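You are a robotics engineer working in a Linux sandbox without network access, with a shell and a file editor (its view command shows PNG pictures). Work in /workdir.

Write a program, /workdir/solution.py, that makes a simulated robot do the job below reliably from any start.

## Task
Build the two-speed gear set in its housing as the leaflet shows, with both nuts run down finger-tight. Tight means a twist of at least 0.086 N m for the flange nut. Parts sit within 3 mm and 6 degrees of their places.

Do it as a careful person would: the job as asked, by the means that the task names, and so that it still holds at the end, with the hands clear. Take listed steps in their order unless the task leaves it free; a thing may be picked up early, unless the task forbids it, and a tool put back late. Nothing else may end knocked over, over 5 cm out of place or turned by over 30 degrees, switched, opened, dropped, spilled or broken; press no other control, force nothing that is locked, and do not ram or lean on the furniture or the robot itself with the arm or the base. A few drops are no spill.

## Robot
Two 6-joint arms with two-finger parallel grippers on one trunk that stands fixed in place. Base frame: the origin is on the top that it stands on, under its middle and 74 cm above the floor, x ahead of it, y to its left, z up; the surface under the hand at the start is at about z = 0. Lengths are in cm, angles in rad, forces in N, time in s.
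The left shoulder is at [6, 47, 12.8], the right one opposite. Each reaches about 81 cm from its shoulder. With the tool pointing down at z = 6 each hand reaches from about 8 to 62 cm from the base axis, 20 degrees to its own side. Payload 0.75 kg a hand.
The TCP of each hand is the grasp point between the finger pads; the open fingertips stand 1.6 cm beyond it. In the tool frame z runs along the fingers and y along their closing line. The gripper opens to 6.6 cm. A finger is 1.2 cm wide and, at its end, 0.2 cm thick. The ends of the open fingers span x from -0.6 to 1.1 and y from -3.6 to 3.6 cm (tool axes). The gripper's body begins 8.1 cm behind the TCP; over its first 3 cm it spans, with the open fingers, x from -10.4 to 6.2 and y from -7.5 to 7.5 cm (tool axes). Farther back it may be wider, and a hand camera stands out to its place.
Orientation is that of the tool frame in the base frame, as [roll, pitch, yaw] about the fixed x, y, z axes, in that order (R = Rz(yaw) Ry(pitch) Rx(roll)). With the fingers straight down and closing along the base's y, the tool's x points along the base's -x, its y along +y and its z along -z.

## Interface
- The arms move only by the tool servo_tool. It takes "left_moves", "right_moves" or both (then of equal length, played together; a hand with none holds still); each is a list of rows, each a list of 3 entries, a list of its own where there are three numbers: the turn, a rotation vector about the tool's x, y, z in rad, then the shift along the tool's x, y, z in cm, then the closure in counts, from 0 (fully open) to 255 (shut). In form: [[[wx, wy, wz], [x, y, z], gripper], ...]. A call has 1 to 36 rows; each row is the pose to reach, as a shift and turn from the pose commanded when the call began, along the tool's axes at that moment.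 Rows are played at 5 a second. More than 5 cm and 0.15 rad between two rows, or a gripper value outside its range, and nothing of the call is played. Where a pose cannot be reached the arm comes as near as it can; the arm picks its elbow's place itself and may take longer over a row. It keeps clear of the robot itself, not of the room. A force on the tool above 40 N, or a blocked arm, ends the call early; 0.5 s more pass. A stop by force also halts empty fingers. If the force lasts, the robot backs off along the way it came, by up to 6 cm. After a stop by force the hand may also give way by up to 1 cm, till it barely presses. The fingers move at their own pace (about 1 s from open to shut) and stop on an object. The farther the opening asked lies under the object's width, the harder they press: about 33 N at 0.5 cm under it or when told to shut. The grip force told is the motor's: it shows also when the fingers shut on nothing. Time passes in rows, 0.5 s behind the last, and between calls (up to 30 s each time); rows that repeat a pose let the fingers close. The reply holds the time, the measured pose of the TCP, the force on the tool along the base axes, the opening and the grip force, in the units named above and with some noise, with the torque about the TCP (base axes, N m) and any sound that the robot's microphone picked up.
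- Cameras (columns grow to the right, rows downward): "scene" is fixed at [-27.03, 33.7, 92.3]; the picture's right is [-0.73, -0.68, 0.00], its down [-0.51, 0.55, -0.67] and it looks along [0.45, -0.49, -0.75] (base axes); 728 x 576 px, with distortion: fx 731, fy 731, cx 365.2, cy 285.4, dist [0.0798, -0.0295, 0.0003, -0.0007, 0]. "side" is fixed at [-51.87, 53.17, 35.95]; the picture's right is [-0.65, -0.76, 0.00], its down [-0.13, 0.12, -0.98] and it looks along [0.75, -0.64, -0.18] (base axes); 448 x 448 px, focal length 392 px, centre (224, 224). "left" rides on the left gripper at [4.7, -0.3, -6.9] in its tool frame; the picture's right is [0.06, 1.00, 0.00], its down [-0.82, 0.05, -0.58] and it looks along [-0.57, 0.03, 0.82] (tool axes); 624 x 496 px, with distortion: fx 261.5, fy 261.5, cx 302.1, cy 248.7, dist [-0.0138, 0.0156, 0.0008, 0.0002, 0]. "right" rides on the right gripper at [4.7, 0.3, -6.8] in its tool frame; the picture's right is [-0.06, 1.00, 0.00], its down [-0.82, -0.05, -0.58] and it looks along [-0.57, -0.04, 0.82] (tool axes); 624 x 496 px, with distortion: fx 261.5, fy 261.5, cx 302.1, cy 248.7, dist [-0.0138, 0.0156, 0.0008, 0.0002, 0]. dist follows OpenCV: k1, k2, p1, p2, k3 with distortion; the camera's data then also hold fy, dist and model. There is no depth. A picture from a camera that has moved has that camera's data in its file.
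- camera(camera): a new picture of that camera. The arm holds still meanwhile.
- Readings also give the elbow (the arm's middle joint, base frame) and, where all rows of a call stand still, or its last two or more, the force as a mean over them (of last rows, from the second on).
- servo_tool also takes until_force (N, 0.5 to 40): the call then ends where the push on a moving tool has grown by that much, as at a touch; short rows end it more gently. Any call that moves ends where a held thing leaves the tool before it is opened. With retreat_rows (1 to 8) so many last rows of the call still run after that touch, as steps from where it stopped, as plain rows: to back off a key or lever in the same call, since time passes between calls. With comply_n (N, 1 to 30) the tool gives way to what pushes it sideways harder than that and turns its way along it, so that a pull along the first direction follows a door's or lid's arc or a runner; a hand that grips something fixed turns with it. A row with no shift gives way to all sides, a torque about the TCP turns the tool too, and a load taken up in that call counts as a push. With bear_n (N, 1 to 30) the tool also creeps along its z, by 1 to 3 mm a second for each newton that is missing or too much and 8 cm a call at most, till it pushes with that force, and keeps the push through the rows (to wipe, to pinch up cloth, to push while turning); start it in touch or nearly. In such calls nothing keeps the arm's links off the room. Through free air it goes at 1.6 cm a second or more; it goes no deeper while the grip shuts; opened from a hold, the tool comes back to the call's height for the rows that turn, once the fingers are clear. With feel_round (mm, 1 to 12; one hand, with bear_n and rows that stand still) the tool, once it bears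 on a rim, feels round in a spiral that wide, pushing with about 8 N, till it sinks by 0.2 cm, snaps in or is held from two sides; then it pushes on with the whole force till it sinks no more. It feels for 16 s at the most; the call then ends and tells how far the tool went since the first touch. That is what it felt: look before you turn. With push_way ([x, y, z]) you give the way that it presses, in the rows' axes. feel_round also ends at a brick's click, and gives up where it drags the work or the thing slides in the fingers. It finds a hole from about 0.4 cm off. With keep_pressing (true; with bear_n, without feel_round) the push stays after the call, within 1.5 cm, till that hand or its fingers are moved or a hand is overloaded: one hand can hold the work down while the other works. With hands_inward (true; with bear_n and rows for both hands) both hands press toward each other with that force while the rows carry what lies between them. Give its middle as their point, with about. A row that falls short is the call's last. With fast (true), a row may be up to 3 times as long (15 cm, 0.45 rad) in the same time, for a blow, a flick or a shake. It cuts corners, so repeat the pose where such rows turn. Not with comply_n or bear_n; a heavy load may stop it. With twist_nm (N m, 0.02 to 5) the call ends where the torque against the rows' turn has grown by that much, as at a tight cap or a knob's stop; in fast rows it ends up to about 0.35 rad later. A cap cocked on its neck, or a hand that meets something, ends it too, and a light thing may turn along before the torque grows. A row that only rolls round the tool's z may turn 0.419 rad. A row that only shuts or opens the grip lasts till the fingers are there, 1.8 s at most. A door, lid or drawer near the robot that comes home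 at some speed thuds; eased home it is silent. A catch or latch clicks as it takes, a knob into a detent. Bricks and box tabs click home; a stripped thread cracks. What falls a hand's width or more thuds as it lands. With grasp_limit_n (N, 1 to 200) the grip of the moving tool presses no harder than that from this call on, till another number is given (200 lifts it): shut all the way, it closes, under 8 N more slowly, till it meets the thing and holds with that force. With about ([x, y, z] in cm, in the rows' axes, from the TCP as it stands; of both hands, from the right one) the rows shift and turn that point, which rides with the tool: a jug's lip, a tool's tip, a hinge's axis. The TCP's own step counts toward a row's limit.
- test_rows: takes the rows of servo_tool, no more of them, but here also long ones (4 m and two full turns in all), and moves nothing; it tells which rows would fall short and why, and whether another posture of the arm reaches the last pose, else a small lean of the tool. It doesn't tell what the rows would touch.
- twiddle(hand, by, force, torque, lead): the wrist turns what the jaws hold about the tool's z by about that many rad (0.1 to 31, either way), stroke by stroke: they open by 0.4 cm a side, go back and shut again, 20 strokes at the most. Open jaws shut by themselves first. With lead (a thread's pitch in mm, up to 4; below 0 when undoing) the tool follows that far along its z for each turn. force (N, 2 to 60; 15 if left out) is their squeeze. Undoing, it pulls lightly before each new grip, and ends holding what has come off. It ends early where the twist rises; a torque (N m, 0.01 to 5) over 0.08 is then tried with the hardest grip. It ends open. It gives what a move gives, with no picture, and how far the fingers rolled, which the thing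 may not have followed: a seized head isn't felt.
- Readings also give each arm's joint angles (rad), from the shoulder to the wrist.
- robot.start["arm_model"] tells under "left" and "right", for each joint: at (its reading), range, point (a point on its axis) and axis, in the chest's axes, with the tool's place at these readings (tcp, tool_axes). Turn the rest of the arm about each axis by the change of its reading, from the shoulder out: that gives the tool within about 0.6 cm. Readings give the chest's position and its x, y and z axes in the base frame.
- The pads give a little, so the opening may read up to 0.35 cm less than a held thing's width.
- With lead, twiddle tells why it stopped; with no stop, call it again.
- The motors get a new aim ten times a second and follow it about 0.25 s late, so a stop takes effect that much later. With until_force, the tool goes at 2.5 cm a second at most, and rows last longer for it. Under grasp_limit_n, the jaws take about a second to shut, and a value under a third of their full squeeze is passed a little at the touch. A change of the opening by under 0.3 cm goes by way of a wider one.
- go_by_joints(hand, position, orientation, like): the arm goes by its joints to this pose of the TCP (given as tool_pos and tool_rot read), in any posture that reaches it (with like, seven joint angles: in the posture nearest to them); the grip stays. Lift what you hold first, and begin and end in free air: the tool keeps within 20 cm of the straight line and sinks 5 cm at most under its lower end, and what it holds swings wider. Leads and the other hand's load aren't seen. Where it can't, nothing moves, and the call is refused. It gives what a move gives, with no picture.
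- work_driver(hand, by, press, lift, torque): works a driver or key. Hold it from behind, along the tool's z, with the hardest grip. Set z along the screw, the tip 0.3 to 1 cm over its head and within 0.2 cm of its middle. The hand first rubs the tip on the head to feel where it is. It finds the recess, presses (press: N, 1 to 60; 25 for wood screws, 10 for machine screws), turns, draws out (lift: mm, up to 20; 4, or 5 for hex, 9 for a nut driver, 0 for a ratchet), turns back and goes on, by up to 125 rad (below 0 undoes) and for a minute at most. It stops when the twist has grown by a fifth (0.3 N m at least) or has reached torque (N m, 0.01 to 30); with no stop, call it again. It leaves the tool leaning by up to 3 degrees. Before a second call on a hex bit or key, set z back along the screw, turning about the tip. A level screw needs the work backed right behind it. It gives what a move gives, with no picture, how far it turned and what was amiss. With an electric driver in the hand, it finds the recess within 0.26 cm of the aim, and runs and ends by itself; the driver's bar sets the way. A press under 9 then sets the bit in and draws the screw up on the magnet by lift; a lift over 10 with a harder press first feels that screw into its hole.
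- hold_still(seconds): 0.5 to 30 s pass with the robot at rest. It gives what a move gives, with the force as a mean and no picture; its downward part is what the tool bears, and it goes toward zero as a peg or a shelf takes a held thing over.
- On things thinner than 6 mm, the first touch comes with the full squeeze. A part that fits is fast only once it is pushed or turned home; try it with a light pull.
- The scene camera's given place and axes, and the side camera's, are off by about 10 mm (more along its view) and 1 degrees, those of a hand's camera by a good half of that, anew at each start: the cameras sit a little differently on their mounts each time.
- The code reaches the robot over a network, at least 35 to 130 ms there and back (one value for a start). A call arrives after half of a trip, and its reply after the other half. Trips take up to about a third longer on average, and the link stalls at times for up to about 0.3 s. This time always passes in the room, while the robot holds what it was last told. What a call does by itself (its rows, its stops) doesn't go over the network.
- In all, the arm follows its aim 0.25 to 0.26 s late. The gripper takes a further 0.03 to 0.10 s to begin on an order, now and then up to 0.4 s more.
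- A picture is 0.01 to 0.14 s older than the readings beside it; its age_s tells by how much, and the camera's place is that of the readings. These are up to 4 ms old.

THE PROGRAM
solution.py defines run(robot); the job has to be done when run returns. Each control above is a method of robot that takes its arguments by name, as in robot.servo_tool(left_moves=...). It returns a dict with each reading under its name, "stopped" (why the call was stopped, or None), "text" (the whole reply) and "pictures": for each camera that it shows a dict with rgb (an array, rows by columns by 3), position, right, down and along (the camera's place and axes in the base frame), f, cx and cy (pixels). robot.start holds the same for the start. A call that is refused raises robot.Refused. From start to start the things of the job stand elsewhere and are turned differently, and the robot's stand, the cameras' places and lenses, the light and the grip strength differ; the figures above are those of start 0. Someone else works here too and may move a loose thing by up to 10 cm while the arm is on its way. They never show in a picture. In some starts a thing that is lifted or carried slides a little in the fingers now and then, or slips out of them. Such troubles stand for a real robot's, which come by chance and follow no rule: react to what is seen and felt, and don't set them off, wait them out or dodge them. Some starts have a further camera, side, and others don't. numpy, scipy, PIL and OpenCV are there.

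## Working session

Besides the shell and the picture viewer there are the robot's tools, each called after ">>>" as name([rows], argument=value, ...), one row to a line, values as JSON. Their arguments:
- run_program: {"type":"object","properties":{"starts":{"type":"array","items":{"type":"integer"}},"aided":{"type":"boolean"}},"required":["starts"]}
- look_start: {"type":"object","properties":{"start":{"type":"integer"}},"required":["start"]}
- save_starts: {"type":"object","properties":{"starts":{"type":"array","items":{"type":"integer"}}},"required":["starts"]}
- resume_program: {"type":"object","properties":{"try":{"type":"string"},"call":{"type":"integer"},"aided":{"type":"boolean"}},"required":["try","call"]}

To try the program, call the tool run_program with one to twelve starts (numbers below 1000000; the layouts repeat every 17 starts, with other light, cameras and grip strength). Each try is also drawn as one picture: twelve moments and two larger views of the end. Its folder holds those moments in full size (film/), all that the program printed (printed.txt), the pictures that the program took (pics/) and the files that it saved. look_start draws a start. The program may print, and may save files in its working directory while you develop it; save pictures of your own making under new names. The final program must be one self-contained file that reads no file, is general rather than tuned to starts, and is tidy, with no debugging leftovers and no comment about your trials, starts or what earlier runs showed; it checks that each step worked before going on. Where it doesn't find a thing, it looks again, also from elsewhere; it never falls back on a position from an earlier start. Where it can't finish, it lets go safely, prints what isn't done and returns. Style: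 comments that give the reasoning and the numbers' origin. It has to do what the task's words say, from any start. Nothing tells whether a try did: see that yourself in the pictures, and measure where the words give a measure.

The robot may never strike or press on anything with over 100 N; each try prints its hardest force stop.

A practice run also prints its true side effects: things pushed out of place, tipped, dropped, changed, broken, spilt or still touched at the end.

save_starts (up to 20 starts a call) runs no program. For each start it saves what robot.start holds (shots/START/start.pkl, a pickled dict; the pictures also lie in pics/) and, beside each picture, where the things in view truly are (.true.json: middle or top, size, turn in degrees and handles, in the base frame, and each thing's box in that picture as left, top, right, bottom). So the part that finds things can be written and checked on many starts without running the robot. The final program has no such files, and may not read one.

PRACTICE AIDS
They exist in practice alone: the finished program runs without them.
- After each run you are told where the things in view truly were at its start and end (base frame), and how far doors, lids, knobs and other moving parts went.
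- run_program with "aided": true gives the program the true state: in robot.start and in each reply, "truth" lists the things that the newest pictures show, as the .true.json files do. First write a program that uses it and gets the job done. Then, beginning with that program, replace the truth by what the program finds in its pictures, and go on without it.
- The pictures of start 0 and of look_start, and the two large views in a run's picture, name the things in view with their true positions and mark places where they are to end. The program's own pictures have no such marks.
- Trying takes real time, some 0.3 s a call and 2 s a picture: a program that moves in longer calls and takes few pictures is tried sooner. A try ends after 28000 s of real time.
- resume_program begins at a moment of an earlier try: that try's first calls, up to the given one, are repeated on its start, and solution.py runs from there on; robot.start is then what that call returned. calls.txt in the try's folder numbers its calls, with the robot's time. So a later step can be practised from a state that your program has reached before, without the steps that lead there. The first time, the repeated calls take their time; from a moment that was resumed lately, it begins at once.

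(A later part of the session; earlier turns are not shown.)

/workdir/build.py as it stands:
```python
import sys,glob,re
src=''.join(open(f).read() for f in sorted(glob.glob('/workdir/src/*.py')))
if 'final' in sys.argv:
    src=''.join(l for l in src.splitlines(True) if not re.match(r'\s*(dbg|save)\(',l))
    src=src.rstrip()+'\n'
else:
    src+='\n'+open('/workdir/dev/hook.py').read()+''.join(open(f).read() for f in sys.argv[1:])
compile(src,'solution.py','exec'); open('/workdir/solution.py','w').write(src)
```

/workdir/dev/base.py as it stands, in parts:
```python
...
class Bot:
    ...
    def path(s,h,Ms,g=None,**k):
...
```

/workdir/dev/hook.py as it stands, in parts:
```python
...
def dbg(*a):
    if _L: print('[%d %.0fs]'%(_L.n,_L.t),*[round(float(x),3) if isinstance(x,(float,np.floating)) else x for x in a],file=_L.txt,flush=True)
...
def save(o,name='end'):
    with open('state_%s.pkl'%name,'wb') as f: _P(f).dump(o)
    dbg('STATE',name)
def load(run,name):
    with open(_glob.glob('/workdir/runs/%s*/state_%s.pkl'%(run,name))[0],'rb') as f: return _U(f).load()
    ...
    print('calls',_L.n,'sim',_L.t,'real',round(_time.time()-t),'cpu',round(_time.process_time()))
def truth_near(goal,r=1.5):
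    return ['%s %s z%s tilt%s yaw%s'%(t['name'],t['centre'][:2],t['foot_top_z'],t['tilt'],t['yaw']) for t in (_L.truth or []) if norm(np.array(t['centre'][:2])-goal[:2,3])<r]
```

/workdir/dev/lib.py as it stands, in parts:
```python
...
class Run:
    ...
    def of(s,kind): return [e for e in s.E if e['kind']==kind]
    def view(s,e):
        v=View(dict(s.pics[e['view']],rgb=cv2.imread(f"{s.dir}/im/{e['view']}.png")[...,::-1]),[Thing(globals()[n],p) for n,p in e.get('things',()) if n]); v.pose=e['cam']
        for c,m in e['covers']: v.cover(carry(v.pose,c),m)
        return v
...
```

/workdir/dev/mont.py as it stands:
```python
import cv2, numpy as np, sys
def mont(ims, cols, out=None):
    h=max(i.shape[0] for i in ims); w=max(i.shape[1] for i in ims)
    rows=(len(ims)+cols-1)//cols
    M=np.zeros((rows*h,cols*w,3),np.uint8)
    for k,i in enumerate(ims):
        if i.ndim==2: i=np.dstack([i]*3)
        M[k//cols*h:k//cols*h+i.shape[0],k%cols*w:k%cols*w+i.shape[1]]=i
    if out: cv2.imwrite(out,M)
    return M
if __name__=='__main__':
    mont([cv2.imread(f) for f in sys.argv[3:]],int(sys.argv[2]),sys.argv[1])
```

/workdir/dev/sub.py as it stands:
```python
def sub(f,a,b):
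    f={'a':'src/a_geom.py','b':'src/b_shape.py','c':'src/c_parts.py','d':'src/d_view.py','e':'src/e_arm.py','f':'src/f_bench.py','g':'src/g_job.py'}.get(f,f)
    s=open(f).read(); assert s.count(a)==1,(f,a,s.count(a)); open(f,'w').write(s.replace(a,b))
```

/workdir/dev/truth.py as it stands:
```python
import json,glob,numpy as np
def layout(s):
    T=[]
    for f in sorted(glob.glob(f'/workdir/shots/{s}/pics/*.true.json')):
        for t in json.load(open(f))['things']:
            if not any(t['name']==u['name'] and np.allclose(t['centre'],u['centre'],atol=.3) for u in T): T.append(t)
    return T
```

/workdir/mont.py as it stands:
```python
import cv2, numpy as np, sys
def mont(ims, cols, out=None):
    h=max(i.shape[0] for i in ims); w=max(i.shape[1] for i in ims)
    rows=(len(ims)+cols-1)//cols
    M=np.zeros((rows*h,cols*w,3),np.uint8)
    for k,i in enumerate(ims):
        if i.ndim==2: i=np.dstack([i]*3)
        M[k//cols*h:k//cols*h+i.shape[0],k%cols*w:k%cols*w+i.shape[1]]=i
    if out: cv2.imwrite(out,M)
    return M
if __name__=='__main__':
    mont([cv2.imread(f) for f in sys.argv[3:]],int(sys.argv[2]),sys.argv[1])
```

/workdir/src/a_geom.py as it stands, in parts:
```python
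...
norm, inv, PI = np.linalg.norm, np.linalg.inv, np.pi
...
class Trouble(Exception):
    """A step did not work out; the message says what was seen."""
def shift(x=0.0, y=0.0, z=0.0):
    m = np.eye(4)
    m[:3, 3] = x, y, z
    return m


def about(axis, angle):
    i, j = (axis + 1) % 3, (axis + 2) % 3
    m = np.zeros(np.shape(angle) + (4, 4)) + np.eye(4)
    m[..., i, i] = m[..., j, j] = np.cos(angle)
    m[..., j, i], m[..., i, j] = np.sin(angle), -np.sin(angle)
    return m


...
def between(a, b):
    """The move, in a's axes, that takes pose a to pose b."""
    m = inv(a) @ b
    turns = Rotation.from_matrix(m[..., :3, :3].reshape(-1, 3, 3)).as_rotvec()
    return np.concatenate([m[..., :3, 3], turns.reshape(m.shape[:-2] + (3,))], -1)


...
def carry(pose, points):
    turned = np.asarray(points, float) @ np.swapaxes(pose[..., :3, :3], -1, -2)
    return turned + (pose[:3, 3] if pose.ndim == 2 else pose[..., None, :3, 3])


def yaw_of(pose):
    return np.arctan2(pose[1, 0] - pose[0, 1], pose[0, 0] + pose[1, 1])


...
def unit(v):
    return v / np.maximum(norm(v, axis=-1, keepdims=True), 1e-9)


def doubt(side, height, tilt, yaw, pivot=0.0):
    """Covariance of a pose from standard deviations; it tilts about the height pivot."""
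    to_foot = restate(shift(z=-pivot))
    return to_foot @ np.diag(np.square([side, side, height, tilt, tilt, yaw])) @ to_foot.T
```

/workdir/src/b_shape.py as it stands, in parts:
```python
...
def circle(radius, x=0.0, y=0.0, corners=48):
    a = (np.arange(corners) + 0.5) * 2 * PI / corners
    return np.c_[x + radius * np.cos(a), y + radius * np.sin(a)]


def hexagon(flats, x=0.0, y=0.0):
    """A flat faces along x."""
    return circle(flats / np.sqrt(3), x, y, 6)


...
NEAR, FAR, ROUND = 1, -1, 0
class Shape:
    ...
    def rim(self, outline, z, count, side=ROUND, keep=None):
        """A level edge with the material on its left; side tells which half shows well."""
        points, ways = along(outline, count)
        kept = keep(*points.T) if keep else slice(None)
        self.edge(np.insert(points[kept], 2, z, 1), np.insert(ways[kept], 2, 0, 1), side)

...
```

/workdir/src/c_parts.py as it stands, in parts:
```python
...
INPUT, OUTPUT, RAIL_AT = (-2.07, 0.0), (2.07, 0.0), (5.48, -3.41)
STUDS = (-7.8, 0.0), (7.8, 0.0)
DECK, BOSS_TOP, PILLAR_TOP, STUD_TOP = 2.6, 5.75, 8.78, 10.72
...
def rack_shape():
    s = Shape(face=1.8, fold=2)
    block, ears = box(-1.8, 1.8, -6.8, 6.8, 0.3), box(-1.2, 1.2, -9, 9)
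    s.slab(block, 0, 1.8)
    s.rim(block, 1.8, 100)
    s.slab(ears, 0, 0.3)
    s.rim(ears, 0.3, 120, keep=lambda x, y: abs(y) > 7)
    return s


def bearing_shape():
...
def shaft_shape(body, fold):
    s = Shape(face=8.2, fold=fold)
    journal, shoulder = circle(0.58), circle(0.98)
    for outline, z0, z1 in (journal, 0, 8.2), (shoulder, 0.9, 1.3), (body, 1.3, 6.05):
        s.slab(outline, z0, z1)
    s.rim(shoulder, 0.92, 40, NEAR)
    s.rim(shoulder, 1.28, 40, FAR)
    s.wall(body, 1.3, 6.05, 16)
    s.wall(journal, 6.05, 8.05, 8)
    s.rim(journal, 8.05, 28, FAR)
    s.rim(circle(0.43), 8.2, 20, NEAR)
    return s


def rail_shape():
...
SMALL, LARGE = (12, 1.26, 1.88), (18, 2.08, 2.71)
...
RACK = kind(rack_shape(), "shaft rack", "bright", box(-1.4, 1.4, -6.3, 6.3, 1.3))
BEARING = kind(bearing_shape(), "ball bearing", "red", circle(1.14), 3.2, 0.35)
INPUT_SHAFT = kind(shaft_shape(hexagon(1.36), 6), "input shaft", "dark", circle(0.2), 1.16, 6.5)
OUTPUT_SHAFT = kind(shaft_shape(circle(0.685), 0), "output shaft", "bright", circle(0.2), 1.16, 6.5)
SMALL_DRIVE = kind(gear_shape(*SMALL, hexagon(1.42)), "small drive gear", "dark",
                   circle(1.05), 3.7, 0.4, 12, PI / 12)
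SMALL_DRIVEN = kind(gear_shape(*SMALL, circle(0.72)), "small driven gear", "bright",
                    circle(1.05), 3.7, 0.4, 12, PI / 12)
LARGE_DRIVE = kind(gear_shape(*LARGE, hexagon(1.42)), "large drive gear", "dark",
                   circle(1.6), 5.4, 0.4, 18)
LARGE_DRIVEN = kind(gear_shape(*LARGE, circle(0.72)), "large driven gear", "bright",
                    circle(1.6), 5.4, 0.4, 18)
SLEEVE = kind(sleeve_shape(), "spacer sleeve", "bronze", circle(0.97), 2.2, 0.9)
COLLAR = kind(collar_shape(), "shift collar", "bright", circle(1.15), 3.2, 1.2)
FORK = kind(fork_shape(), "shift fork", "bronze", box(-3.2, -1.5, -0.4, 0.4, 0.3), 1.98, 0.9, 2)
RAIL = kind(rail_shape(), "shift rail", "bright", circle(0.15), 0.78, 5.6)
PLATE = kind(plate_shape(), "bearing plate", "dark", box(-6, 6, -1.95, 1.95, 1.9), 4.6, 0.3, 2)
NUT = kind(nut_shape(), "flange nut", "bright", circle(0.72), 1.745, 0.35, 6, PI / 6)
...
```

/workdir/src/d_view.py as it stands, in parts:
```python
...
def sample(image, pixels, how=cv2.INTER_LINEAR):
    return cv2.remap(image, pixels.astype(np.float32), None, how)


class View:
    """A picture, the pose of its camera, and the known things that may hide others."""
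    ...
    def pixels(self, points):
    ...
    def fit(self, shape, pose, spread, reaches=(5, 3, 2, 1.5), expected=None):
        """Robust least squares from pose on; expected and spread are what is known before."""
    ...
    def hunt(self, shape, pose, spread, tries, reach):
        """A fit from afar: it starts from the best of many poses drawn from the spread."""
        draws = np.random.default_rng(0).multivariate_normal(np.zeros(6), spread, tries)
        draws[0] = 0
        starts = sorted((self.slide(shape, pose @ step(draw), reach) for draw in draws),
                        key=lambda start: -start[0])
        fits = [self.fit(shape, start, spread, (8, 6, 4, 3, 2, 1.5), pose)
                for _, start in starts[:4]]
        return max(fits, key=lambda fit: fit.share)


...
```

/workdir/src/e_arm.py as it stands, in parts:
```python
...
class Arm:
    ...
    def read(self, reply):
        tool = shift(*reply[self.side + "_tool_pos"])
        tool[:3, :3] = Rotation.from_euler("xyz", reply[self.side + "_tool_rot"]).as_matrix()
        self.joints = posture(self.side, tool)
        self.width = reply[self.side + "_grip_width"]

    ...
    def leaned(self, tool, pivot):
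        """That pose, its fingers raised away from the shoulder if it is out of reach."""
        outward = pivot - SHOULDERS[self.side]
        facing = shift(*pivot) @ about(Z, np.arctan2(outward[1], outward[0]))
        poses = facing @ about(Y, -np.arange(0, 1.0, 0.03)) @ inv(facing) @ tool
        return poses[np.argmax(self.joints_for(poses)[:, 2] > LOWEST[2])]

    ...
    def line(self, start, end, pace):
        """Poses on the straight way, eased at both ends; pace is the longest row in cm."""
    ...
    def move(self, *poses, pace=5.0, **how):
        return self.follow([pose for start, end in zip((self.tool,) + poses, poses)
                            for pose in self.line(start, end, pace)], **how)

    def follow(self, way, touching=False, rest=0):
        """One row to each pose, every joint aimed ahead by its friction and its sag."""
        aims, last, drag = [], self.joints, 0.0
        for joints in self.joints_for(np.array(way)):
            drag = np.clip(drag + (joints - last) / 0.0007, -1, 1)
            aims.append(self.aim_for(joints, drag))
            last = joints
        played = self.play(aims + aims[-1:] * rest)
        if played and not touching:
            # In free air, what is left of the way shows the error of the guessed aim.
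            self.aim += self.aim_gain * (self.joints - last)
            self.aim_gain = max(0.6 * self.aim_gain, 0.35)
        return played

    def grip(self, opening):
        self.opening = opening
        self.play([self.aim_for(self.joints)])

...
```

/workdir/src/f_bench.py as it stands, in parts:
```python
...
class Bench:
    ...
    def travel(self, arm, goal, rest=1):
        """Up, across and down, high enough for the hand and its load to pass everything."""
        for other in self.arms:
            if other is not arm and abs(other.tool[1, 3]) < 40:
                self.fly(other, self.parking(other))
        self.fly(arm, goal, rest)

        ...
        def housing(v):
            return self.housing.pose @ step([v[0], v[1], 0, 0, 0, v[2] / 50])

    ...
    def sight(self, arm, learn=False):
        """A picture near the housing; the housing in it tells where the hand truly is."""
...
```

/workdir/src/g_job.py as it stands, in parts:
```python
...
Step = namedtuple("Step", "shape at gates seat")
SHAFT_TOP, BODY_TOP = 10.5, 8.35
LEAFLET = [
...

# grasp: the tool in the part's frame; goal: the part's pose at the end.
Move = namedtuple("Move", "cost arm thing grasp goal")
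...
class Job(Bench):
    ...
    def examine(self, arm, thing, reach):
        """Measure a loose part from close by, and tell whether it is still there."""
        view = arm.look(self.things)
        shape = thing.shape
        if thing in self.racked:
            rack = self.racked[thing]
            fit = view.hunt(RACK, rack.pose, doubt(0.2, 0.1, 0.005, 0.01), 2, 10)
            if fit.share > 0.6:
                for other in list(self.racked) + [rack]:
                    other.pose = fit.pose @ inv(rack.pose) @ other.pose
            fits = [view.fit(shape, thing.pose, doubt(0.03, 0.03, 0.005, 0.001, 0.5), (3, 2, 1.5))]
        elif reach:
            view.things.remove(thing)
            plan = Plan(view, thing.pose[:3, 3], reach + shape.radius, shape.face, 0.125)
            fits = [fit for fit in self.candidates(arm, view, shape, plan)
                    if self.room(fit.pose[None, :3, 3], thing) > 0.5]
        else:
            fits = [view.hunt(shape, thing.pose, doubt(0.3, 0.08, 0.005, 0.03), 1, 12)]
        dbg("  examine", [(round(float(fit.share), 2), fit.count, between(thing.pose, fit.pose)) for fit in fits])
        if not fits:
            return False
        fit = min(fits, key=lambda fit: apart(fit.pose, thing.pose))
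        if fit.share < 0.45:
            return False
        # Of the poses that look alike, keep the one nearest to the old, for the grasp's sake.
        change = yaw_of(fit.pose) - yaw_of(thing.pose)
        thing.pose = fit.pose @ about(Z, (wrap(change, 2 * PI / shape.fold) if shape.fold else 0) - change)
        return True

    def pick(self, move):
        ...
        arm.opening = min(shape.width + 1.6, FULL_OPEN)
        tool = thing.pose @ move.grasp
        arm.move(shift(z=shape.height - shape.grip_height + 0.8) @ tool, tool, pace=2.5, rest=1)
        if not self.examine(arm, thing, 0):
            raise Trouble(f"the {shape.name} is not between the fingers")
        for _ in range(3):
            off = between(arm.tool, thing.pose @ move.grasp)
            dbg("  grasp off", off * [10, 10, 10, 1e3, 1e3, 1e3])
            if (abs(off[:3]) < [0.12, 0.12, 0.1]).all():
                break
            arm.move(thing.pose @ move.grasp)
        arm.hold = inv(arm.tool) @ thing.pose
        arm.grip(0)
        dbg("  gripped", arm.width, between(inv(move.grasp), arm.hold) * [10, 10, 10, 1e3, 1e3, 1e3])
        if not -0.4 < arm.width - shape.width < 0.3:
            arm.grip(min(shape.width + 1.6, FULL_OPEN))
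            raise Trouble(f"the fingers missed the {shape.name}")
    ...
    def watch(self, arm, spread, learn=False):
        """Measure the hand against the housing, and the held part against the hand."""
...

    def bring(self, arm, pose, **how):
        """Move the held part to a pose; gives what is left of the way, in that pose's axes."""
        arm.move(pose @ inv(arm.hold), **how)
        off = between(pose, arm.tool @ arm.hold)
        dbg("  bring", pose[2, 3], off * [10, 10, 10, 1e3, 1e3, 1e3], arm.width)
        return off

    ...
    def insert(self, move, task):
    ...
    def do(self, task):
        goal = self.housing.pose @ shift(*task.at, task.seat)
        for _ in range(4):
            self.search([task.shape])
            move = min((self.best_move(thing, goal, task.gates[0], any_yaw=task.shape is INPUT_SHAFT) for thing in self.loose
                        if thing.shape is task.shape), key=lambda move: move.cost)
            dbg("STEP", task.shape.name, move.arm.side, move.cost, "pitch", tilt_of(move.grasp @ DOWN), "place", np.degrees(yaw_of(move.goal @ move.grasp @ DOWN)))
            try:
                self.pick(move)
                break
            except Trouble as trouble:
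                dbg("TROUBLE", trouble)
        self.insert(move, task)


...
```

View /workdir/v/a.png

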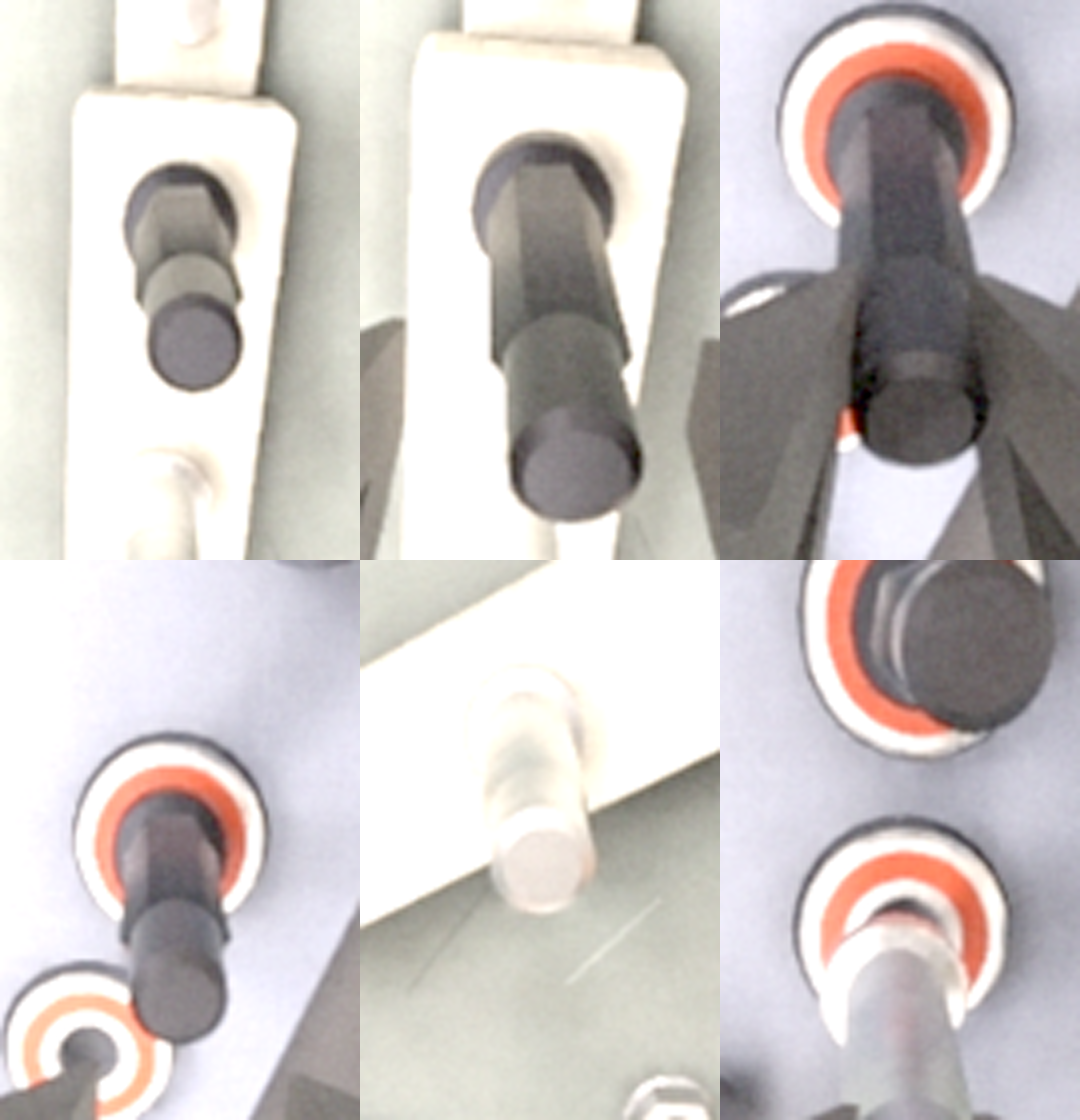

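```bash
cd /workdir && cat > t.py <<'E'
import sys; sys.path.insert(0,'dev')
exec(open('dev/lib.py').read())
R=Run('012')
def hexmerit(v,pose,flats):
    ang=np.radians(np.arange(360)); r=flats/np.sqrt(3)
    P=np.stack(np.broadcast_arrays(r*np.cos(ang)[:,None],r*np.sin(ang)[:,None],np.linspace(1.6,5.6,50)),-1)
    px=v.pixels(carry(pose,P)); t=unit(px[:,-1]-px[:,0]); n=np.c_[t[:,1],-t[:,0]]
    g=sample(v.slope_x,px,cv2.INTER_CUBIC)*n[:,0,None,None]+sample(v.slope_y,px,cv2.INTER_CUBIC)*n[:,1,None,None]
    s=norm(g.mean(1),axis=1)
    eye=(inv(pose)@v.pose)[:2,3]; facing=np.cos(ang)*eye[0]+np.sin(ang)*eye[1]
    return s,facing/norm(eye)
for n,true in (('54_left',-25),('56_left',-25),('61_left',-7),('78_left',-7),('81_left',-7)):
    e=max([e for e in R.of('fit') if e['view']==n and e['shape']=='INPUT_SHAFT'],key=lambda e:e['fit'][1]); v=R.view(dict(e,covers=e['covers'][:6]))
    M=e['fit'][0]; M=M@about(Z,np.radians(true)-yaw_of(M))
    for fl in (1.3,1.33,1.36,1.39):
        sh=shaft_shape(hexagon(fl),6); v.things=[]; f=v.fit(sh,M,doubt(.1,.2,.02,.001)); print(n,fl,round(f.share,2),between(M,f.pose)[:3],end=' | ')
    f=v.fit(INPUT_SHAFT,M,doubt(.1,.2,.02,.001))
    s,c=hexmerit(v,f.pose,1.36); a0=c.argmax()
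    print(); print('  front',a0,' '.join('%d:%.1f'%((a%60),s[a%360]) for a in range((a0-60)//4*4,a0+61,4)))
E
python t.py
```

```text
54_left 1.3 0.88 [ 0.008 -0.009 -0.066] | 54_left 1.33 0.91 [ 0.014 -0.014 -0.12 ] | 54_left 1.36 0.88 [ 0.013 -0.014 -0.121] | 54_left 1.39 0.85 [ 0.011 -0.016 -0.116] | 
  front 128 8:8.1 12:14.2 16:17.6 20:17.8 24:16.9 28:16.0 32:13.5 36:8.3 40:2.7 44:0.4 48:1.1 52:1.8 56:1.1 0:0.3 4:0.3 8:0.2 12:0.3 16:0.3 20:0.1 24:0.8 28:2.8 32:5.2 36:5.9 40:5.1 44:4.3 48:2.4 52:1.7 56:4.6 0:4.2 4:1.2 8:8.8
56_left 1.3 0.93 [ 0.032  0.011 -0.078] | 56_left 1.33 0.93 [ 0.032 -0.003 -0.119] | 56_left 1.36 0.81 [ 0.028 -0.009 -0.116] | 56_left 1.39 0.72 [ 0.024 -0.009 -0.101] | 
  front 128 8:27.9 12:22.0 16:12.7 20:4.1 24:0.9 28:2.2 32:3.2 36:1.3 40:0.8 44:0.5 48:0.1 52:0.2 56:0.2 0:0.4 4:1.2 8:1.3 12:0.5 16:0.3 20:0.3 24:5.5 28:13.0 32:11.8 36:5.8 40:2.7 44:1.6 48:1.2 52:2.2 56:11.3 0:27.0 4:41.4 8:49.4
61_left 1.3 0.77 [0.01  0.011 0.01 ] | 61_left 1.33 0.75 [ 0.016 -0.013 -0.108] | 61_left 1.36 0.71 [ 0.011 -0.026 -0.162] | 61_left 1.39 0.62 [ 0.01  -0.036 -0.224] | 
  front 121 0:21.7 4:15.6 8:9.2 12:4.6 16:3.1 20:4.0 24:5.5 28:4.9 32:1.8 36:0.4 40:0.7 44:0.6 48:0.2 52:0.3 56:0.3 0:0.2 4:0.7 8:0.8 12:0.4 16:2.2 20:8.6 24:12.6 28:9.4 32:5.0 36:3.0 40:3.2 44:4.1 48:6.8 52:12.8 56:18.5 0:22.2
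78_left 1.3 0.91 [-0.005  0.011  0.047] | 78_left 1.33 0.89 [ 0.003 -0.004 -0.037] | 78_left 1.36 0.79 [ 0.006 -0.016 -0.097] | 78_left 1.39 0.77 [ 0.002 -0.022 -0.108] | 
  front 125 4:16.8 8:13.6 12:8.8 16:5.0 20:3.3 24:3.5 28:3.8 32:3.0 36:1.2 40:0.3 44:0.5 48:0.2 52:0.1 56:0.2 0:0.5 4:0.9 8:0.6 12:0.8 16:0.4 20:2.5 24:10.8 28:15.8 32:11.5 36:5.8 40:3.4 44:2.5 48:2.5 52:4.9 56:11.4 0:18.8 4:23.8
81_left 1.3 0.82 [ 0.015 -0.003 -0.044] | 81_left 1.33 0.8 [ 0.018 -0.014 -0.119] | 81_left 1.36 0.81 [ 0.022 -0.018 -0.145] | 81_left 1.39 0.77 [ 0.022 -0.021 -0.156] | 
  front 124 4:5.8 8:7.7 12:7.0 16:4.4 20:1.5 24:1.2 28:2.0 32:1.8 36:0.8 40:0.2 44:0.4 48:0.5 52:0.6 56:0.3 0:0.6 4:1.5 8:1.4 12:0.6 16:0.9 20:4.9 24:12.3 28:17.6 32:17.0 36:12.9 40:9.1 44:6.3 48:3.6 52:3.7 56:6.1 0:9.5 4:14.0
```

```bash
cd /workdir && python - <<'E'
exec(open('dev/sub.py').read())
sub('e',"max(0.6 * self.aim_gain, 0.35)","max(self.aim_gain / (1 + self.aim_gain), 0.2)")
sub('c',"""    s.rim(circle(0.43), 8.2, 20, NEAR)
""","""    s.rim(circle(0.43), 8.2, 20, NEAR)
    for corner in body[:fold]:
        s.line([*corner, 1.3], [*corner, 6.05], 16)
""")
sub('c',"hexagon(1.36)","hexagon(1.31)")
sub('c',"""circle(1.05), 3.7, 0.4, 12, PI / 12)
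SMALL_DRIVEN""","""circle(1.05), 3.76, 0.3, 12)
SMALL_DRIVEN""")
sub('c',"circle(1.05), 3.7, 0.4, 12, PI / 12)","circle(1.05), 3.76, 0.3, 12)")
sub('c',"circle(1.14), 3.2, 0.35)","circle(1.14), 3.2, 0.45)")
sub('c',"1.98, 0.9, 2)","1.98, 1.0)")
s=open('src/g_job.py').read()
a=s.index("SHAFT_TOP, BODY_TOP ="); b=s.index("# grasp: the tool")
s=s[:a]+'''SHAFT_TOP, BODY_TOP = 10.2, 8.1
LEAFLET = [
    Step(BEARING, INPUT, [DECK], 1.9),
    Step(BEARING, OUTPUT, [DECK], 1.9),
    Step(INPUT_SHAFT, INPUT, [2.9], 2.0),
    Step(OUTPUT_SHAFT, OUTPUT, [2.9], 2.0),
    Step(SMALL_DRIVE, INPUT, [SHAFT_TOP, BODY_TOP], 3.3),
    Step(LARGE_DRIVEN, OUTPUT, [SHAFT_TOP, BODY_TOP, 4.7], 3.3),
    Step(SLEEVE, INPUT, [SHAFT_TOP, BODY_TOP], 4.7),
    Step(COLLAR, OUTPUT, [SHAFT_TOP, BODY_TOP], 4.7),
    Step(FORK, RAIL_AT, [BOSS_TOP], BOSS_TOP),
    Step(RAIL, RAIL_AT, [8.15, BOSS_TOP], 3.7),
    Step(LARGE_DRIVE, INPUT, [SHAFT_TOP, BODY_TOP], 6.7),
    Step(SMALL_DRIVEN, OUTPUT, [SHAFT_TOP, BODY_TOP], 6.7),
    Step(PLATE, (0, 0), [STUD_TOP], PILLAR_TOP),
    Step(BEARING, INPUT, [SHAFT_TOP], 9.38),
    Step(BEARING, OUTPUT, [SHAFT_TOP], 9.38),
    Step(NUT, STUDS[0], [STUD_TOP], 9.78),
    Step(NUT, STUDS[1], [STUD_TOP], 9.78),
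]

'''+s[b:]
a=s.index("    def bring("); b=s.index("    def do(")
s=s[:a]+'''    def bring(self, arm, *poses, **how):
        """Move the held part through poses; gives how far off the last it ends, in its axes."""
        arm.move(*[pose @ inv(arm.hold) for pose in poses], **how)
        off = between(poses[-1], arm.tool @ arm.hold)
        dbg("  bring", poses[-1][2, 3], off * [10, 10, 10, 1e3, 1e3, 1e3], arm.width)
        return off

    def wiggle(self, arm, pose, sway, twist):
        """Press the held part toward pose while it circles and turns to and fro."""
        phase = np.linspace(0, 6 * PI, 24)
        size = np.sin(phase / 6)
        arm.follow([pose @ shift(sway * r * np.cos(a), sway * r * np.sin(a)) @ about(Z, twist * np.sin(a / 3))
                    @ inv(arm.hold) for a, r in zip(phase, size)], touching=True)
        off = between(pose, arm.tool @ arm.hold)
        dbg("  wiggle", pose[2, 3], off * [10, 10, 10, 1e3, 1e3, 1e3], arm.width)
        return off

    def part(self, shape):
        return next(thing for thing in self.built if thing.shape is shape)

    def goal(self, task):
        """A part's pose in the gear set, turned to suit the hexagon or the teeth that it meets."""
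        goal = self.housing.pose @ shift(*task.at, task.seat)
        if task.shape in (SMALL_DRIVE, LARGE_DRIVE):
            return goal @ about(Z, yaw_of(inv(goal) @ self.part(INPUT_SHAFT).pose))
        if task.shape in (SMALL_DRIVEN, LARGE_DRIVEN):
            teeth = task.shape.fold
            others = SMALL[0] + LARGE[0] - teeth
            return goal @ about(Z, (PI - others * yaw_of(inv(goal) @ self.part(INPUT_SHAFT).pose)) / teeth)
        return goal

    def release(self, move):
        arm, shape, goal = move.arm, move.thing.shape, move.goal
        pose = goal @ about(Z, yaw_of(inv(goal) @ arm.tool @ arm.hold))
        arm.grip(shape.width + 0.7)
        arm.held, move.thing.pose = None, pose
        self.built.append(move.thing)
        arm.move(shift(z=shape.height - shape.grip_height + 1.5) @ arm.tool, pace=1.5, rest=1)
        view = self.sight(arm)
        fit = view.hunt(shape, pose, doubt(0.05, 0.2, 0.02, 0.05), 3, 6)
        dbg("  seated", fit.share, fit.count, between(goal, fit.pose) * [10, 10, 10, 1e3, 1e3, 1e3], np.degrees(yaw_of(fit.pose)))
        dbg("  TRUTH", truth_near(goal, 3, shape.name))
        move.thing.pose = goal @ about(Z, yaw_of(inv(goal) @ fit.pose))
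        for thing in self.built[::-1]:
            if thing.shape in (SMALL_DRIVE, LARGE_DRIVE):
                fit = view.fit(thing.shape, thing.pose, doubt(0.03, 0.05, 0.005, 0.1))
                dbg("  drive", fit.share, fit.count, between(thing.pose, fit.pose) * [10, 10, 10, 1e3, 1e3, 1e3], np.degrees(yaw_of(fit.pose)), truth_near(thing.pose, 3, thing.shape.name))
                if fit.share > 0.45:
                    thing.pose = thing.pose @ about(Z, yaw_of(inv(thing.pose) @ fit.pose))
                    shaft = self.part(INPUT_SHAFT)
                    shaft.pose = shaft.pose @ about(Z, yaw_of(inv(shaft.pose) @ thing.pose))
                break

    def insert(self, move, task):
        arm, shape, goal = move.arm, move.thing.shape, move.goal

        def at(height):
            return shift(z=height - task.seat) @ goal

        top = task.gates[0]
        self.travel(arm, arm.leaned(at(top + 1.5) @ inv(arm.hold), at(top + 1.5)[:3, 3]))
        self.watch(arm, (0.1, 0.1, 0.04, 0.05), learn=True)
        self.bring(arm, at(top + 0.8), at(top + 0.35), pace=1.0, rest=1)
        self.watch(arm, (0.03, 0.03, 0.01, 0.01))
        off = self.bring(arm, at(top + 0.1), at(top - 0.7), pace=0.4, touching=True)
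        if off[2] > 0.4:
            off = self.wiggle(arm, at(top - 0.5), 0.2, 0)
        off = self.bring(arm, at(task.seat - 0.3), pace=0.5, touching=True)
        if off[2] > 0.75:
            off = self.wiggle(arm, at(task.seat - 0.3 + off[2] - 0.5), 0.1, 0.2)
            off = self.bring(arm, at(task.seat - 0.3), pace=0.5, touching=True)
        self.watch(arm, (0.1, 0.05, 0.04, 0.05))
        if off[2] > 0.9:
            dbg("  TRUTH", truth_near(goal, 3, shape.name))
            raise Trouble(f"the {shape.name} does not go in")
        self.release(move)

'''+s[b:]
s=s.replace("        goal = self.housing.pose @ shift(*task.at, task.seat)\n        for _ in range(4):","        goal = self.goal(task)\n        for _ in range(4):")
open('src/g_job.py','w').write(s)
sub('dev/hook.py',"def truth_near(goal,r=1.5):","def truth_near(goal,r=1.5,name=''):")
sub('dev/hook.py',"-goal[:2,3])<r]","-goal[:2,3])<r and name in t['name']]")
sub('g',"""            if (abs(off[:3]) < [0.12, 0.12, 0.1]).all():""","""            if (abs(off[:3]) < [0.2, 0.25, 0.13]).all():""")
E
cat >> dev/hook.py <<'E'
def resume(robot,run,k):
    job=load(run,k)
    for arm in job.arms: arm.view=View(robot.camera(camera=arm.side)['pictures'][arm.side])
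    return job
E
cat > x.py <<'E'
def dev_run(robot):
    job=resume(robot,'012_start15',3)
    t=job.part(INPUT_SHAFT); t.pose=shift(z=-.3)@t.pose@about(Z,np.radians(-7)-yaw_of(t.pose))
    for k in range(3,8):
        job.do(LEAFLET[k]); save(job, k+1)
E
python build.py x.py; cat > lg <<'E'
#!/bin/bash
cat /workdir/runs/$1*/dbg.txt | python3 -c "
import sys,re
for l in sys.stdin:
    l=re.sub(r'\[([-\d. e+]+)\]',lambda m:'['+' '.join('%.1f'%float(x) for x in m.group(1).split())+']',l)
    print(re.sub(' +',' ',l.rstrip()).replace('array','')[:${W:-200}])"
E
```

```text
(no output)
```

>>> resume_program(try="012_start15", call=137, aided=true)

```text
start 15: the program ran to its end; ended at 216 s after 8 calls; force stops 0; side effects: none; picture: runs/017_start15/film.png
truly, at the start (base frame, cm): ball bearing middle [26.3, 17.7, 0.5], turned -66.0 degrees; ball bearing middle [25.7, 41.5, 0.5], turned 41.0 degrees; ball bearing middle [49.3, 14.7, 0.5], turned -120.0 degrees; ball bearing middle [21.4, 31.6, 0.5], turned -40.0 degrees; input shaft middle [41.0, 27.5, 5.0], turned -25.0 degrees; output shaft middle [41.0, 22.5, 5.0], turned -12.0 degrees; small drive gear middle [28.7, 31.0, 0.7], turned 87.0 degrees; large driven gear middle [12.4, -18.8, 0.7], turned 32.0 degrees; large drive gear middle [21.6, -20.2, 0.7], turned 57.0 degrees; small driven gear middle [6.3, 14.3, 0.7], turned 126.0 degrees; spacer sleeve middle [15.1, -5.5, 1.0], turned -38.0 degrees; grooved shift collar middle [47.9, -4.2, 1.0], turned -163.0 degrees; shift fork middle [24.0, -30.2, 1.2], turned -77.0 degrees; shift rail middle [41.0, 17.5, 3.8], turned 92.0 degrees; bearing plate middle [41.8, -19.4, 0.5], turned 10.0 degrees; flange nut middle [50.4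, 21.8, 0.5], turned 91.0 degrees
truly, at the end (base frame, cm): ball bearing middle [26.3, 17.7, 0.5], turned -66.0 degrees; ball bearing middle [31.0, 2.1, 2.4], turned 158.0 degrees; ball bearing middle [49.3, 14.7, 0.5], turned -120.0 degrees; ball bearing middle [31.0, -2.1, 2.4], turned -132.0 degrees; input shaft middle [31.0, 2.1, 6.1], turned -7.0 degrees; output shaft middle [41.0, 22.5, 5.0], turned -12.0 degrees; small drive gear middle [28.7, 31.0, 0.7], turned 87.0 degrees; large driven gear middle [12.4, -18.8, 0.7], turned 32.0 degrees; large drive gear middle [21.6, -20.2, 0.7], turned 57.0 degrees; small driven gear middle [6.3, 14.3, 0.7], turned 126.0 degrees; spacer sleeve middle [15.1, -5.5, 1.0], turned -38.0 degrees; grooved shift collar middle [47.9, -4.2, 1.0], turned -163.0 degrees; shift fork middle [24.0, -30.2, 1.2], turned -77.0 degrees; shift rail middle [41.0, 17.5, 3.8], turned 92.0 degrees; bearing plate middle [41.8, -19.4, 0.5], turned 10.0 degrees; flange nut middle [50.4, 21.8, 0.5], turned 91.0 degrees
Traceback (most recent call last):
  File "solution.py", line 1469, in run
    try: (globals().get('dev_run') or _run)(_L)
         ~~~~~~~~~~~~~~~~~~~~~~~~~~~~~~~~~~^^^^
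  File "solution.py", line 1482, in dev_run
    job.do(LEAFLET[k]); save(job, k+1)
    ~~~~~~^^^^^^^^^^^^
  File "solution.py", line 1388, in do
    move = min((self.best_move(thing, goal, task.gates[0], any_yaw=task.shape is INPUT_SHAFT) for thing in self.loose
ValueError: min() iterable argument is empty
calls 8 sim 215.7 real 11 cpu 1
```

```bash
cd /workdir && ./lg 017 | grep -v -e fly -e 'grasp off'
```

```text
[2 0s] STEP output shaft left 0.645 pitch 0.0 place -89.77
[4 211s] examine [(0.76, 91, ([-0.01, 0.04, 0.01, -0. , 0.01, 0. ]))]
[6 214s] examine [(0.33, 91, ([-0., 0., -0., -0., -0., 0.]))]
[6 214s] TROUBLE the output shaft is not between the fingers
[6 214s] STEP output shaft left 0.648 pitch 0.0 place -89.77
[8 216s] examine [(0.3, 92, ([ 0.03, -0.01, 0.01, -0. , 0. , -0. ]))]
[8 216s] TROUBLE the output shaft is not where it was seen
[8 216s] Traceback (most recent call last):
 File "solution.py", line 1469, in run
 try: (globals().get('dev_run') or _run)(_L)
 ~~~~~~~~~~~~~~~~~~~~~~~~~~~~~~~~~~^^^^
 File "solution.py", line 1482, in dev_run
 job.do(LEAFLET[k]); save(job, k+1)
 ~~~~~~^^^^^^^^^^^^
 File "solution.py", line 1388, in do
 move = min((self.best_move(thing, goal, task.gates[0.0], any_yaw=task.shape is INPUT_SHAFT) for thing in self.loose
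 if thing.shape is task.shape), key=lambda move: move.cost)
ValueError: min() iterable argument is empty
```

```bash
cd /workdir && C=3 python dev/show.py 017 2 190,20,440,370 4 6 8
```

```text
(no output)
```

View /workdir/v/a.png

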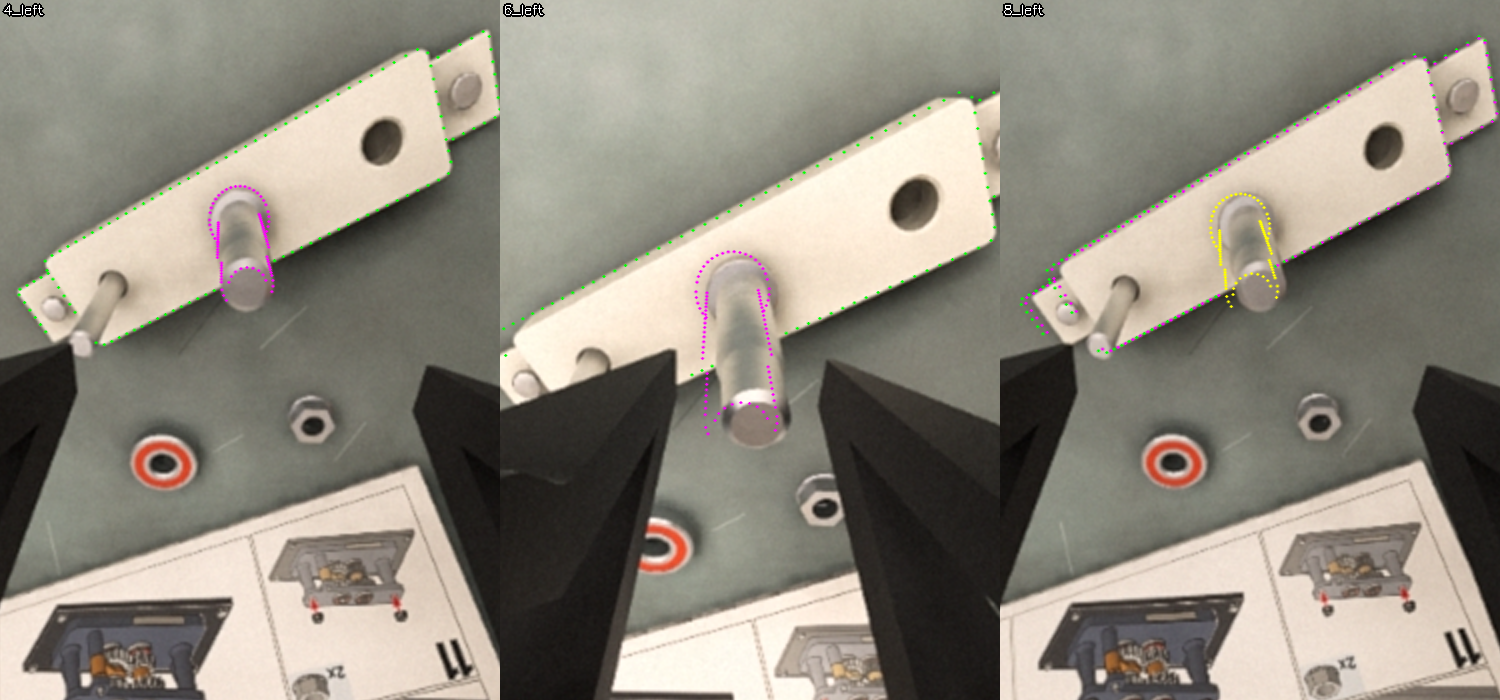

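```bash
cd /workdir && python - <<'E'
exec(open('dev/sub.py').read())
sub('c',"""    s.rim(block, 1.8, 100)
""","""    s.rim(block, 1.8, 100)
    s.rim(block, 0.0, 100, NEAR)
""")
sub('c',"""keep=lambda x, y: abs(y) > 7)
""","""keep=lambda x, y: abs(y) > 7)
    for y in (-8, 8):
        s.rim(circle(0.45, 0, y), 0.55, 16)
""")
sub('g',"""            fit = view.hunt(RACK, rack.pose, doubt(0.2, 0.1, 0.005, 0.01), 2, 10)""","""            fit = view.hunt(RACK, rack.pose, doubt(0.2, 0.2, 0.01, 0.01), 8, 10)""")
sub('g',"""            fits = [view.fit(shape, thing.pose, doubt(0.03, 0.03, 0.005, 0.001, 0.5), (3, 2, 1.5))]""","""            fits = [view.hunt(shape, thing.pose, doubt(0.1, 0.03, 0.01, 0.001, 0.5), 2, 6)]""")
sub('d',"""        fits = [self.fit(shape, start, spread, (8, 6, 4, 3, 2, 1.5), pose)
                for _, start in starts[:4]]
        return max(fits, key=lambda fit: fit.share)""","""        fits = [self.fit(shape, start, spread, (8, 6, 4, 3, 2, 1.5)[2 * (reach < 16):], pose)
                for _, start in starts[:4]]
        return max([self.fit(shape, pose, spread)] + fits, key=lambda fit: fit.share)""")
E
python build.py x.py
```

```text
(no output)
```

>>> resume_program(try="012_start15", call=137, aided=true)

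```text
start 15: the program ran to its end; ended at 219 s after 10 calls; force stops 0; side effects: none; picture: runs/018_start15/film.png
truly, at the start (base frame, cm): ball bearing middle [26.3, 17.7, 0.5], turned -66.0 degrees; ball bearing middle [25.7, 41.5, 0.5], turned 41.0 degrees; ball bearing middle [49.3, 14.7, 0.5], turned -120.0 degrees; ball bearing middle [21.4, 31.6, 0.5], turned -40.0 degrees; input shaft middle [41.0, 27.5, 5.0], turned -25.0 degrees; output shaft middle [41.0, 22.5, 5.0], turned -12.0 degrees; small drive gear middle [28.7, 31.0, 0.7], turned 87.0 degrees; large driven gear middle [12.4, -18.8, 0.7], turned 32.0 degrees; large drive gear middle [21.6, -20.2, 0.7], turned 57.0 degrees; small driven gear middle [6.3, 14.3, 0.7], turned 126.0 degrees; spacer sleeve middle [15.1, -5.5, 1.0], turned -38.0 degrees; grooved shift collar middle [47.9, -4.2, 1.0], turned -163.0 degrees; shift fork middle [24.0, -30.2, 1.2], turned -77.0 degrees; shift rail middle [41.0, 17.5, 3.8], turned 92.0 degrees; bearing plate middle [41.8, -19.4, 0.5], turned 10.0 degrees; flange nut middle [50.4, 21.8, 0.5], turned 91.0 degrees
truly, at the end (base frame, cm): ball bearing middle [26.3, 17.7, 0.5], turned -66.0 degrees; ball bearing middle [31.0, 2.1, 2.4], turned 158.0 degrees; ball bearing middle [49.3, 14.7, 0.5], turned -120.0 degrees; ball bearing middle [31.0, -2.1, 2.4], turned -132.0 degrees; input shaft middle [31.0, 2.1, 6.1], turned -7.0 degrees; output shaft middle [41.0, 22.5, 5.0], turned -18.0 degrees; small drive gear middle [28.7, 31.0, 0.7], turned 87.0 degrees; large driven gear middle [12.4, -18.8, 0.7], turned 32.0 degrees; large drive gear middle [21.6, -20.2, 0.7], turned 57.0 degrees; small driven gear middle [6.3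, 14.3, 0.7], turned 126.0 degrees; spacer sleeve middle [15.1, -5.5, 1.0], turned -38.0 degrees; grooved shift collar middle [47.9, -4.2, 1.0], turned -163.0 degrees; shift fork middle [24.0, -30.2, 1.2], turned -77.0 degrees; shift rail middle [41.0, 17.5, 3.8], turned 92.0 degrees; bearing plate middle [41.8, -19.4, 0.5], turned 10.0 degrees; flange nut middle [50.4, 21.8, 0.5], turned 91.0 degrees
Traceback (most recent call last):
  File "solution.py", line 1472, in run
    try: (globals().get('dev_run') or _run)(_L)
         ~~~~~~~~~~~~~~~~~~~~~~~~~~~~~~~~~~^^^^
  File "solution.py", line 1485, in dev_run
    job.do(LEAFLET[k]); save(job, k+1)
    ~~~~~~^^^^^^^^^^^^
  File "solution.py", line 1399, in do
    self.insert(move, task)
    ~~~~~~~~~~~^^^^^^^^^^^^
  File "solution.py", line 1370, in insert
    self.travel(arm, arm.leaned(at(top + 1.5) @ inv(arm.hold), at(top + 1.5)[:3, 3]))
    ~~~~~~~~~~~^^^^^^^^^^^^^^^^^^^^^^^^^^^^^^^^^^^^^^^^^^^^^^^^^^^^^^^^^^^^^^^^^^^^^^
  File "solution.py", line 965, in travel
    self.fly(arm, goal, rest)
    ~~~~~~~~^^^^^^^^^^^^^^^^^
  File "solution.py", line 994, in fly
    raise Trouble(f"the {arm.side} arm was stopped on its way")
<run_path>.Trouble: the left arm was stopped on its way
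calls 10 sim 218.6 real 13 cpu 1
```

```bash
cd /workdir && ./lg 018 | grep -v -e fly -e 'grasp off'
```

```text
[2 0s] STEP output shaft left 0.645 pitch 0.0 place -89.77
[4 211s] examine [(0.86, 93, ([ 0.14, 0.03, 0.01, -0. , 0. , -0. ]))]
[6 214s] examine [(0.78, 91, ([-0.17, -0.02, 0.02, -0. , 0.02, -0. ]))]
[8 216s] gripped 1.06 [-0.1 1.5 -1.1 0.1 1.1 2.5]
[10 219s] >> servo_tool stopped in row 1 (left hand): the held thing left the tool; the commanded pose is now the measured one ['stopped in row 1 (left hand): the held thing left the tool; the command
[10 219s] Traceback (most recent call last):
 File "solution.py", line 1472, in run
 try: (globals().get('dev_run') or _run)(_L)
 ~~~~~~~~~~~~~~~~~~~~~~~~~~~~~~~~~~^^^^
 File "solution.py", line 1485, in dev_run
 job.do(LEAFLET[k]); save(job, k+1)
 ~~~~~~^^^^^^^^^^^^
 File "solution.py", line 1399, in do
 self.insert(move, task)
 ~~~~~~~~~~~^^^^^^^^^^^^
 File "solution.py", line 1370, in insert
 self.travel(arm, arm.leaned(at(top + 1.5) @ inv(arm.hold), at(top + 1.5)[:3, 3]))
 ~~~~~~~~~~~^^^^^^^^^^^^^^^^^^^^^^^^^^^^^^^^^^^^^^^^^^^^^^^^^^^^^^^^^^^^^^^^^^^^^^
 File "solution.py", line 965, in travel
 ~~~~~~~~^^^^^^^^^^^^^^^^^
 raise Trouble(f"the {arm.side} arm was stopped on its way")
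<run_path>.Trouble: the left arm was stopped on its way
```

```bash
cd /workdir && cat > dev/calls.py <<'E'
import sys; sys.path.insert(0,'/workdir/dev')
exec(open('/workdir/dev/lib.py').read())
R=Run(sys.argv[1]); a,b=int(sys.argv[2]),int(sys.argv[3])
for e in R.of('call'):
    if a<=e['call']<=b and e['name']!='camera':
        r=e['reply']; s='right' if 'right_moves' in e['args'] or e['args'].get('hand')=='right' else 'left'
        print(e['call'],e['t'],e['name'][:5],len(e['args'].get(s+'_moves',())),'/'.join(e['stack'][-5:-2]),r[s+'_tool_pos'],'F',r[s+'_force'],'M',r[s+'_wrist_torque'],'w',r[s+'_grip_width'],r[s+'_grip_force'],(r['stopped'] or '')[:60])
E
python dev/calls.py 018 5 10;  python dev/calls.py 012 86 92; ls runs/018_start15/film; python dev/mont.py v/a.png 3 $(ls runs/018_start15/film/* | tail -3)
```

```text
5 213.5 servo 7 do/pick/move [41.26, 22.54, 9.33] F [1.6, 0.6, 3.3] M [0.13, 0.05, -0.1] w 2.81 0.1 
7 214.8 servo 2 do/pick/move [41.23, 22.41, 9.19] F [-8.1, 5.4, -1.0] M [-0.02, -0.11, -0.02] w 2.81 0.1 
8 215.6 servo 1 dev_run/do/pick [41.26, 22.46, 9.17] F [-2.0, 2.7, 0.6] M [-0.11, -0.16, 0.03] w 1.06 33.0 
9 217.6 servo 7 do/pick/move [41.2, 22.51, 11.34] F [-0.3, 0.6, -4.3] M [-0.04, -0.11, -0.04] w 0.0 26.0 
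10 218.6 servo 17 travel/fly/move [41.27, 22.46, 11.47] F [1.4, -2.3, 1.3] M [0.06, 0.11, 0.0] w 0.0 25.9 stopped in row 1 (left hand): the held thing left the tool; 
86 214.6 servo 2 do/pick/move [41.27, 22.53, 9.28] F [3.0, -2.1, 0.6] M [-0.05, -0.08, -0.05] w 2.81 0.0 
87 215.6 servo 2 do/pick/move [41.25, 22.54, 9.15] F [-0.4, 1.1, 2.4] M [-0.03, -0.05, -0.03] w 2.81 0.2 
88 216.9 servo 1 dev_run/do/pick [41.25, 22.54, 9.14] F [-0.2, 0.0, 0.6] M [-0.01, -0.03, -0.01] w 1.06 33.1 
89 218.9 servo 7 do/pick/move [41.21, 22.57, 11.17] F [0.9, -0.1, -6.1] M [-0.08, -0.13, 0.0] w 1.06 33.3 
90 223.1 servo 17 travel/fly/move [30.97, -2.14, 12.32] F [1.4, -2.2, 2.4] M [0.11, 0.07, 0.0] w 1.06 33.3 
92 224.9 servo 4 line_up/bring/move [31.06, -1.93, 11.35] F [-6.5, 15.0, -3.8] M [0.0, -0.03, -0.1] w 1.06 33.0 
00_208s.png
01_208s.png
02_208s.png
03_208s.png
04_208s.png
05_208s.png
06_219s.png
07_219s.png
08_219s.png
09_219s.png
10_219s.png
11_219s.png
```

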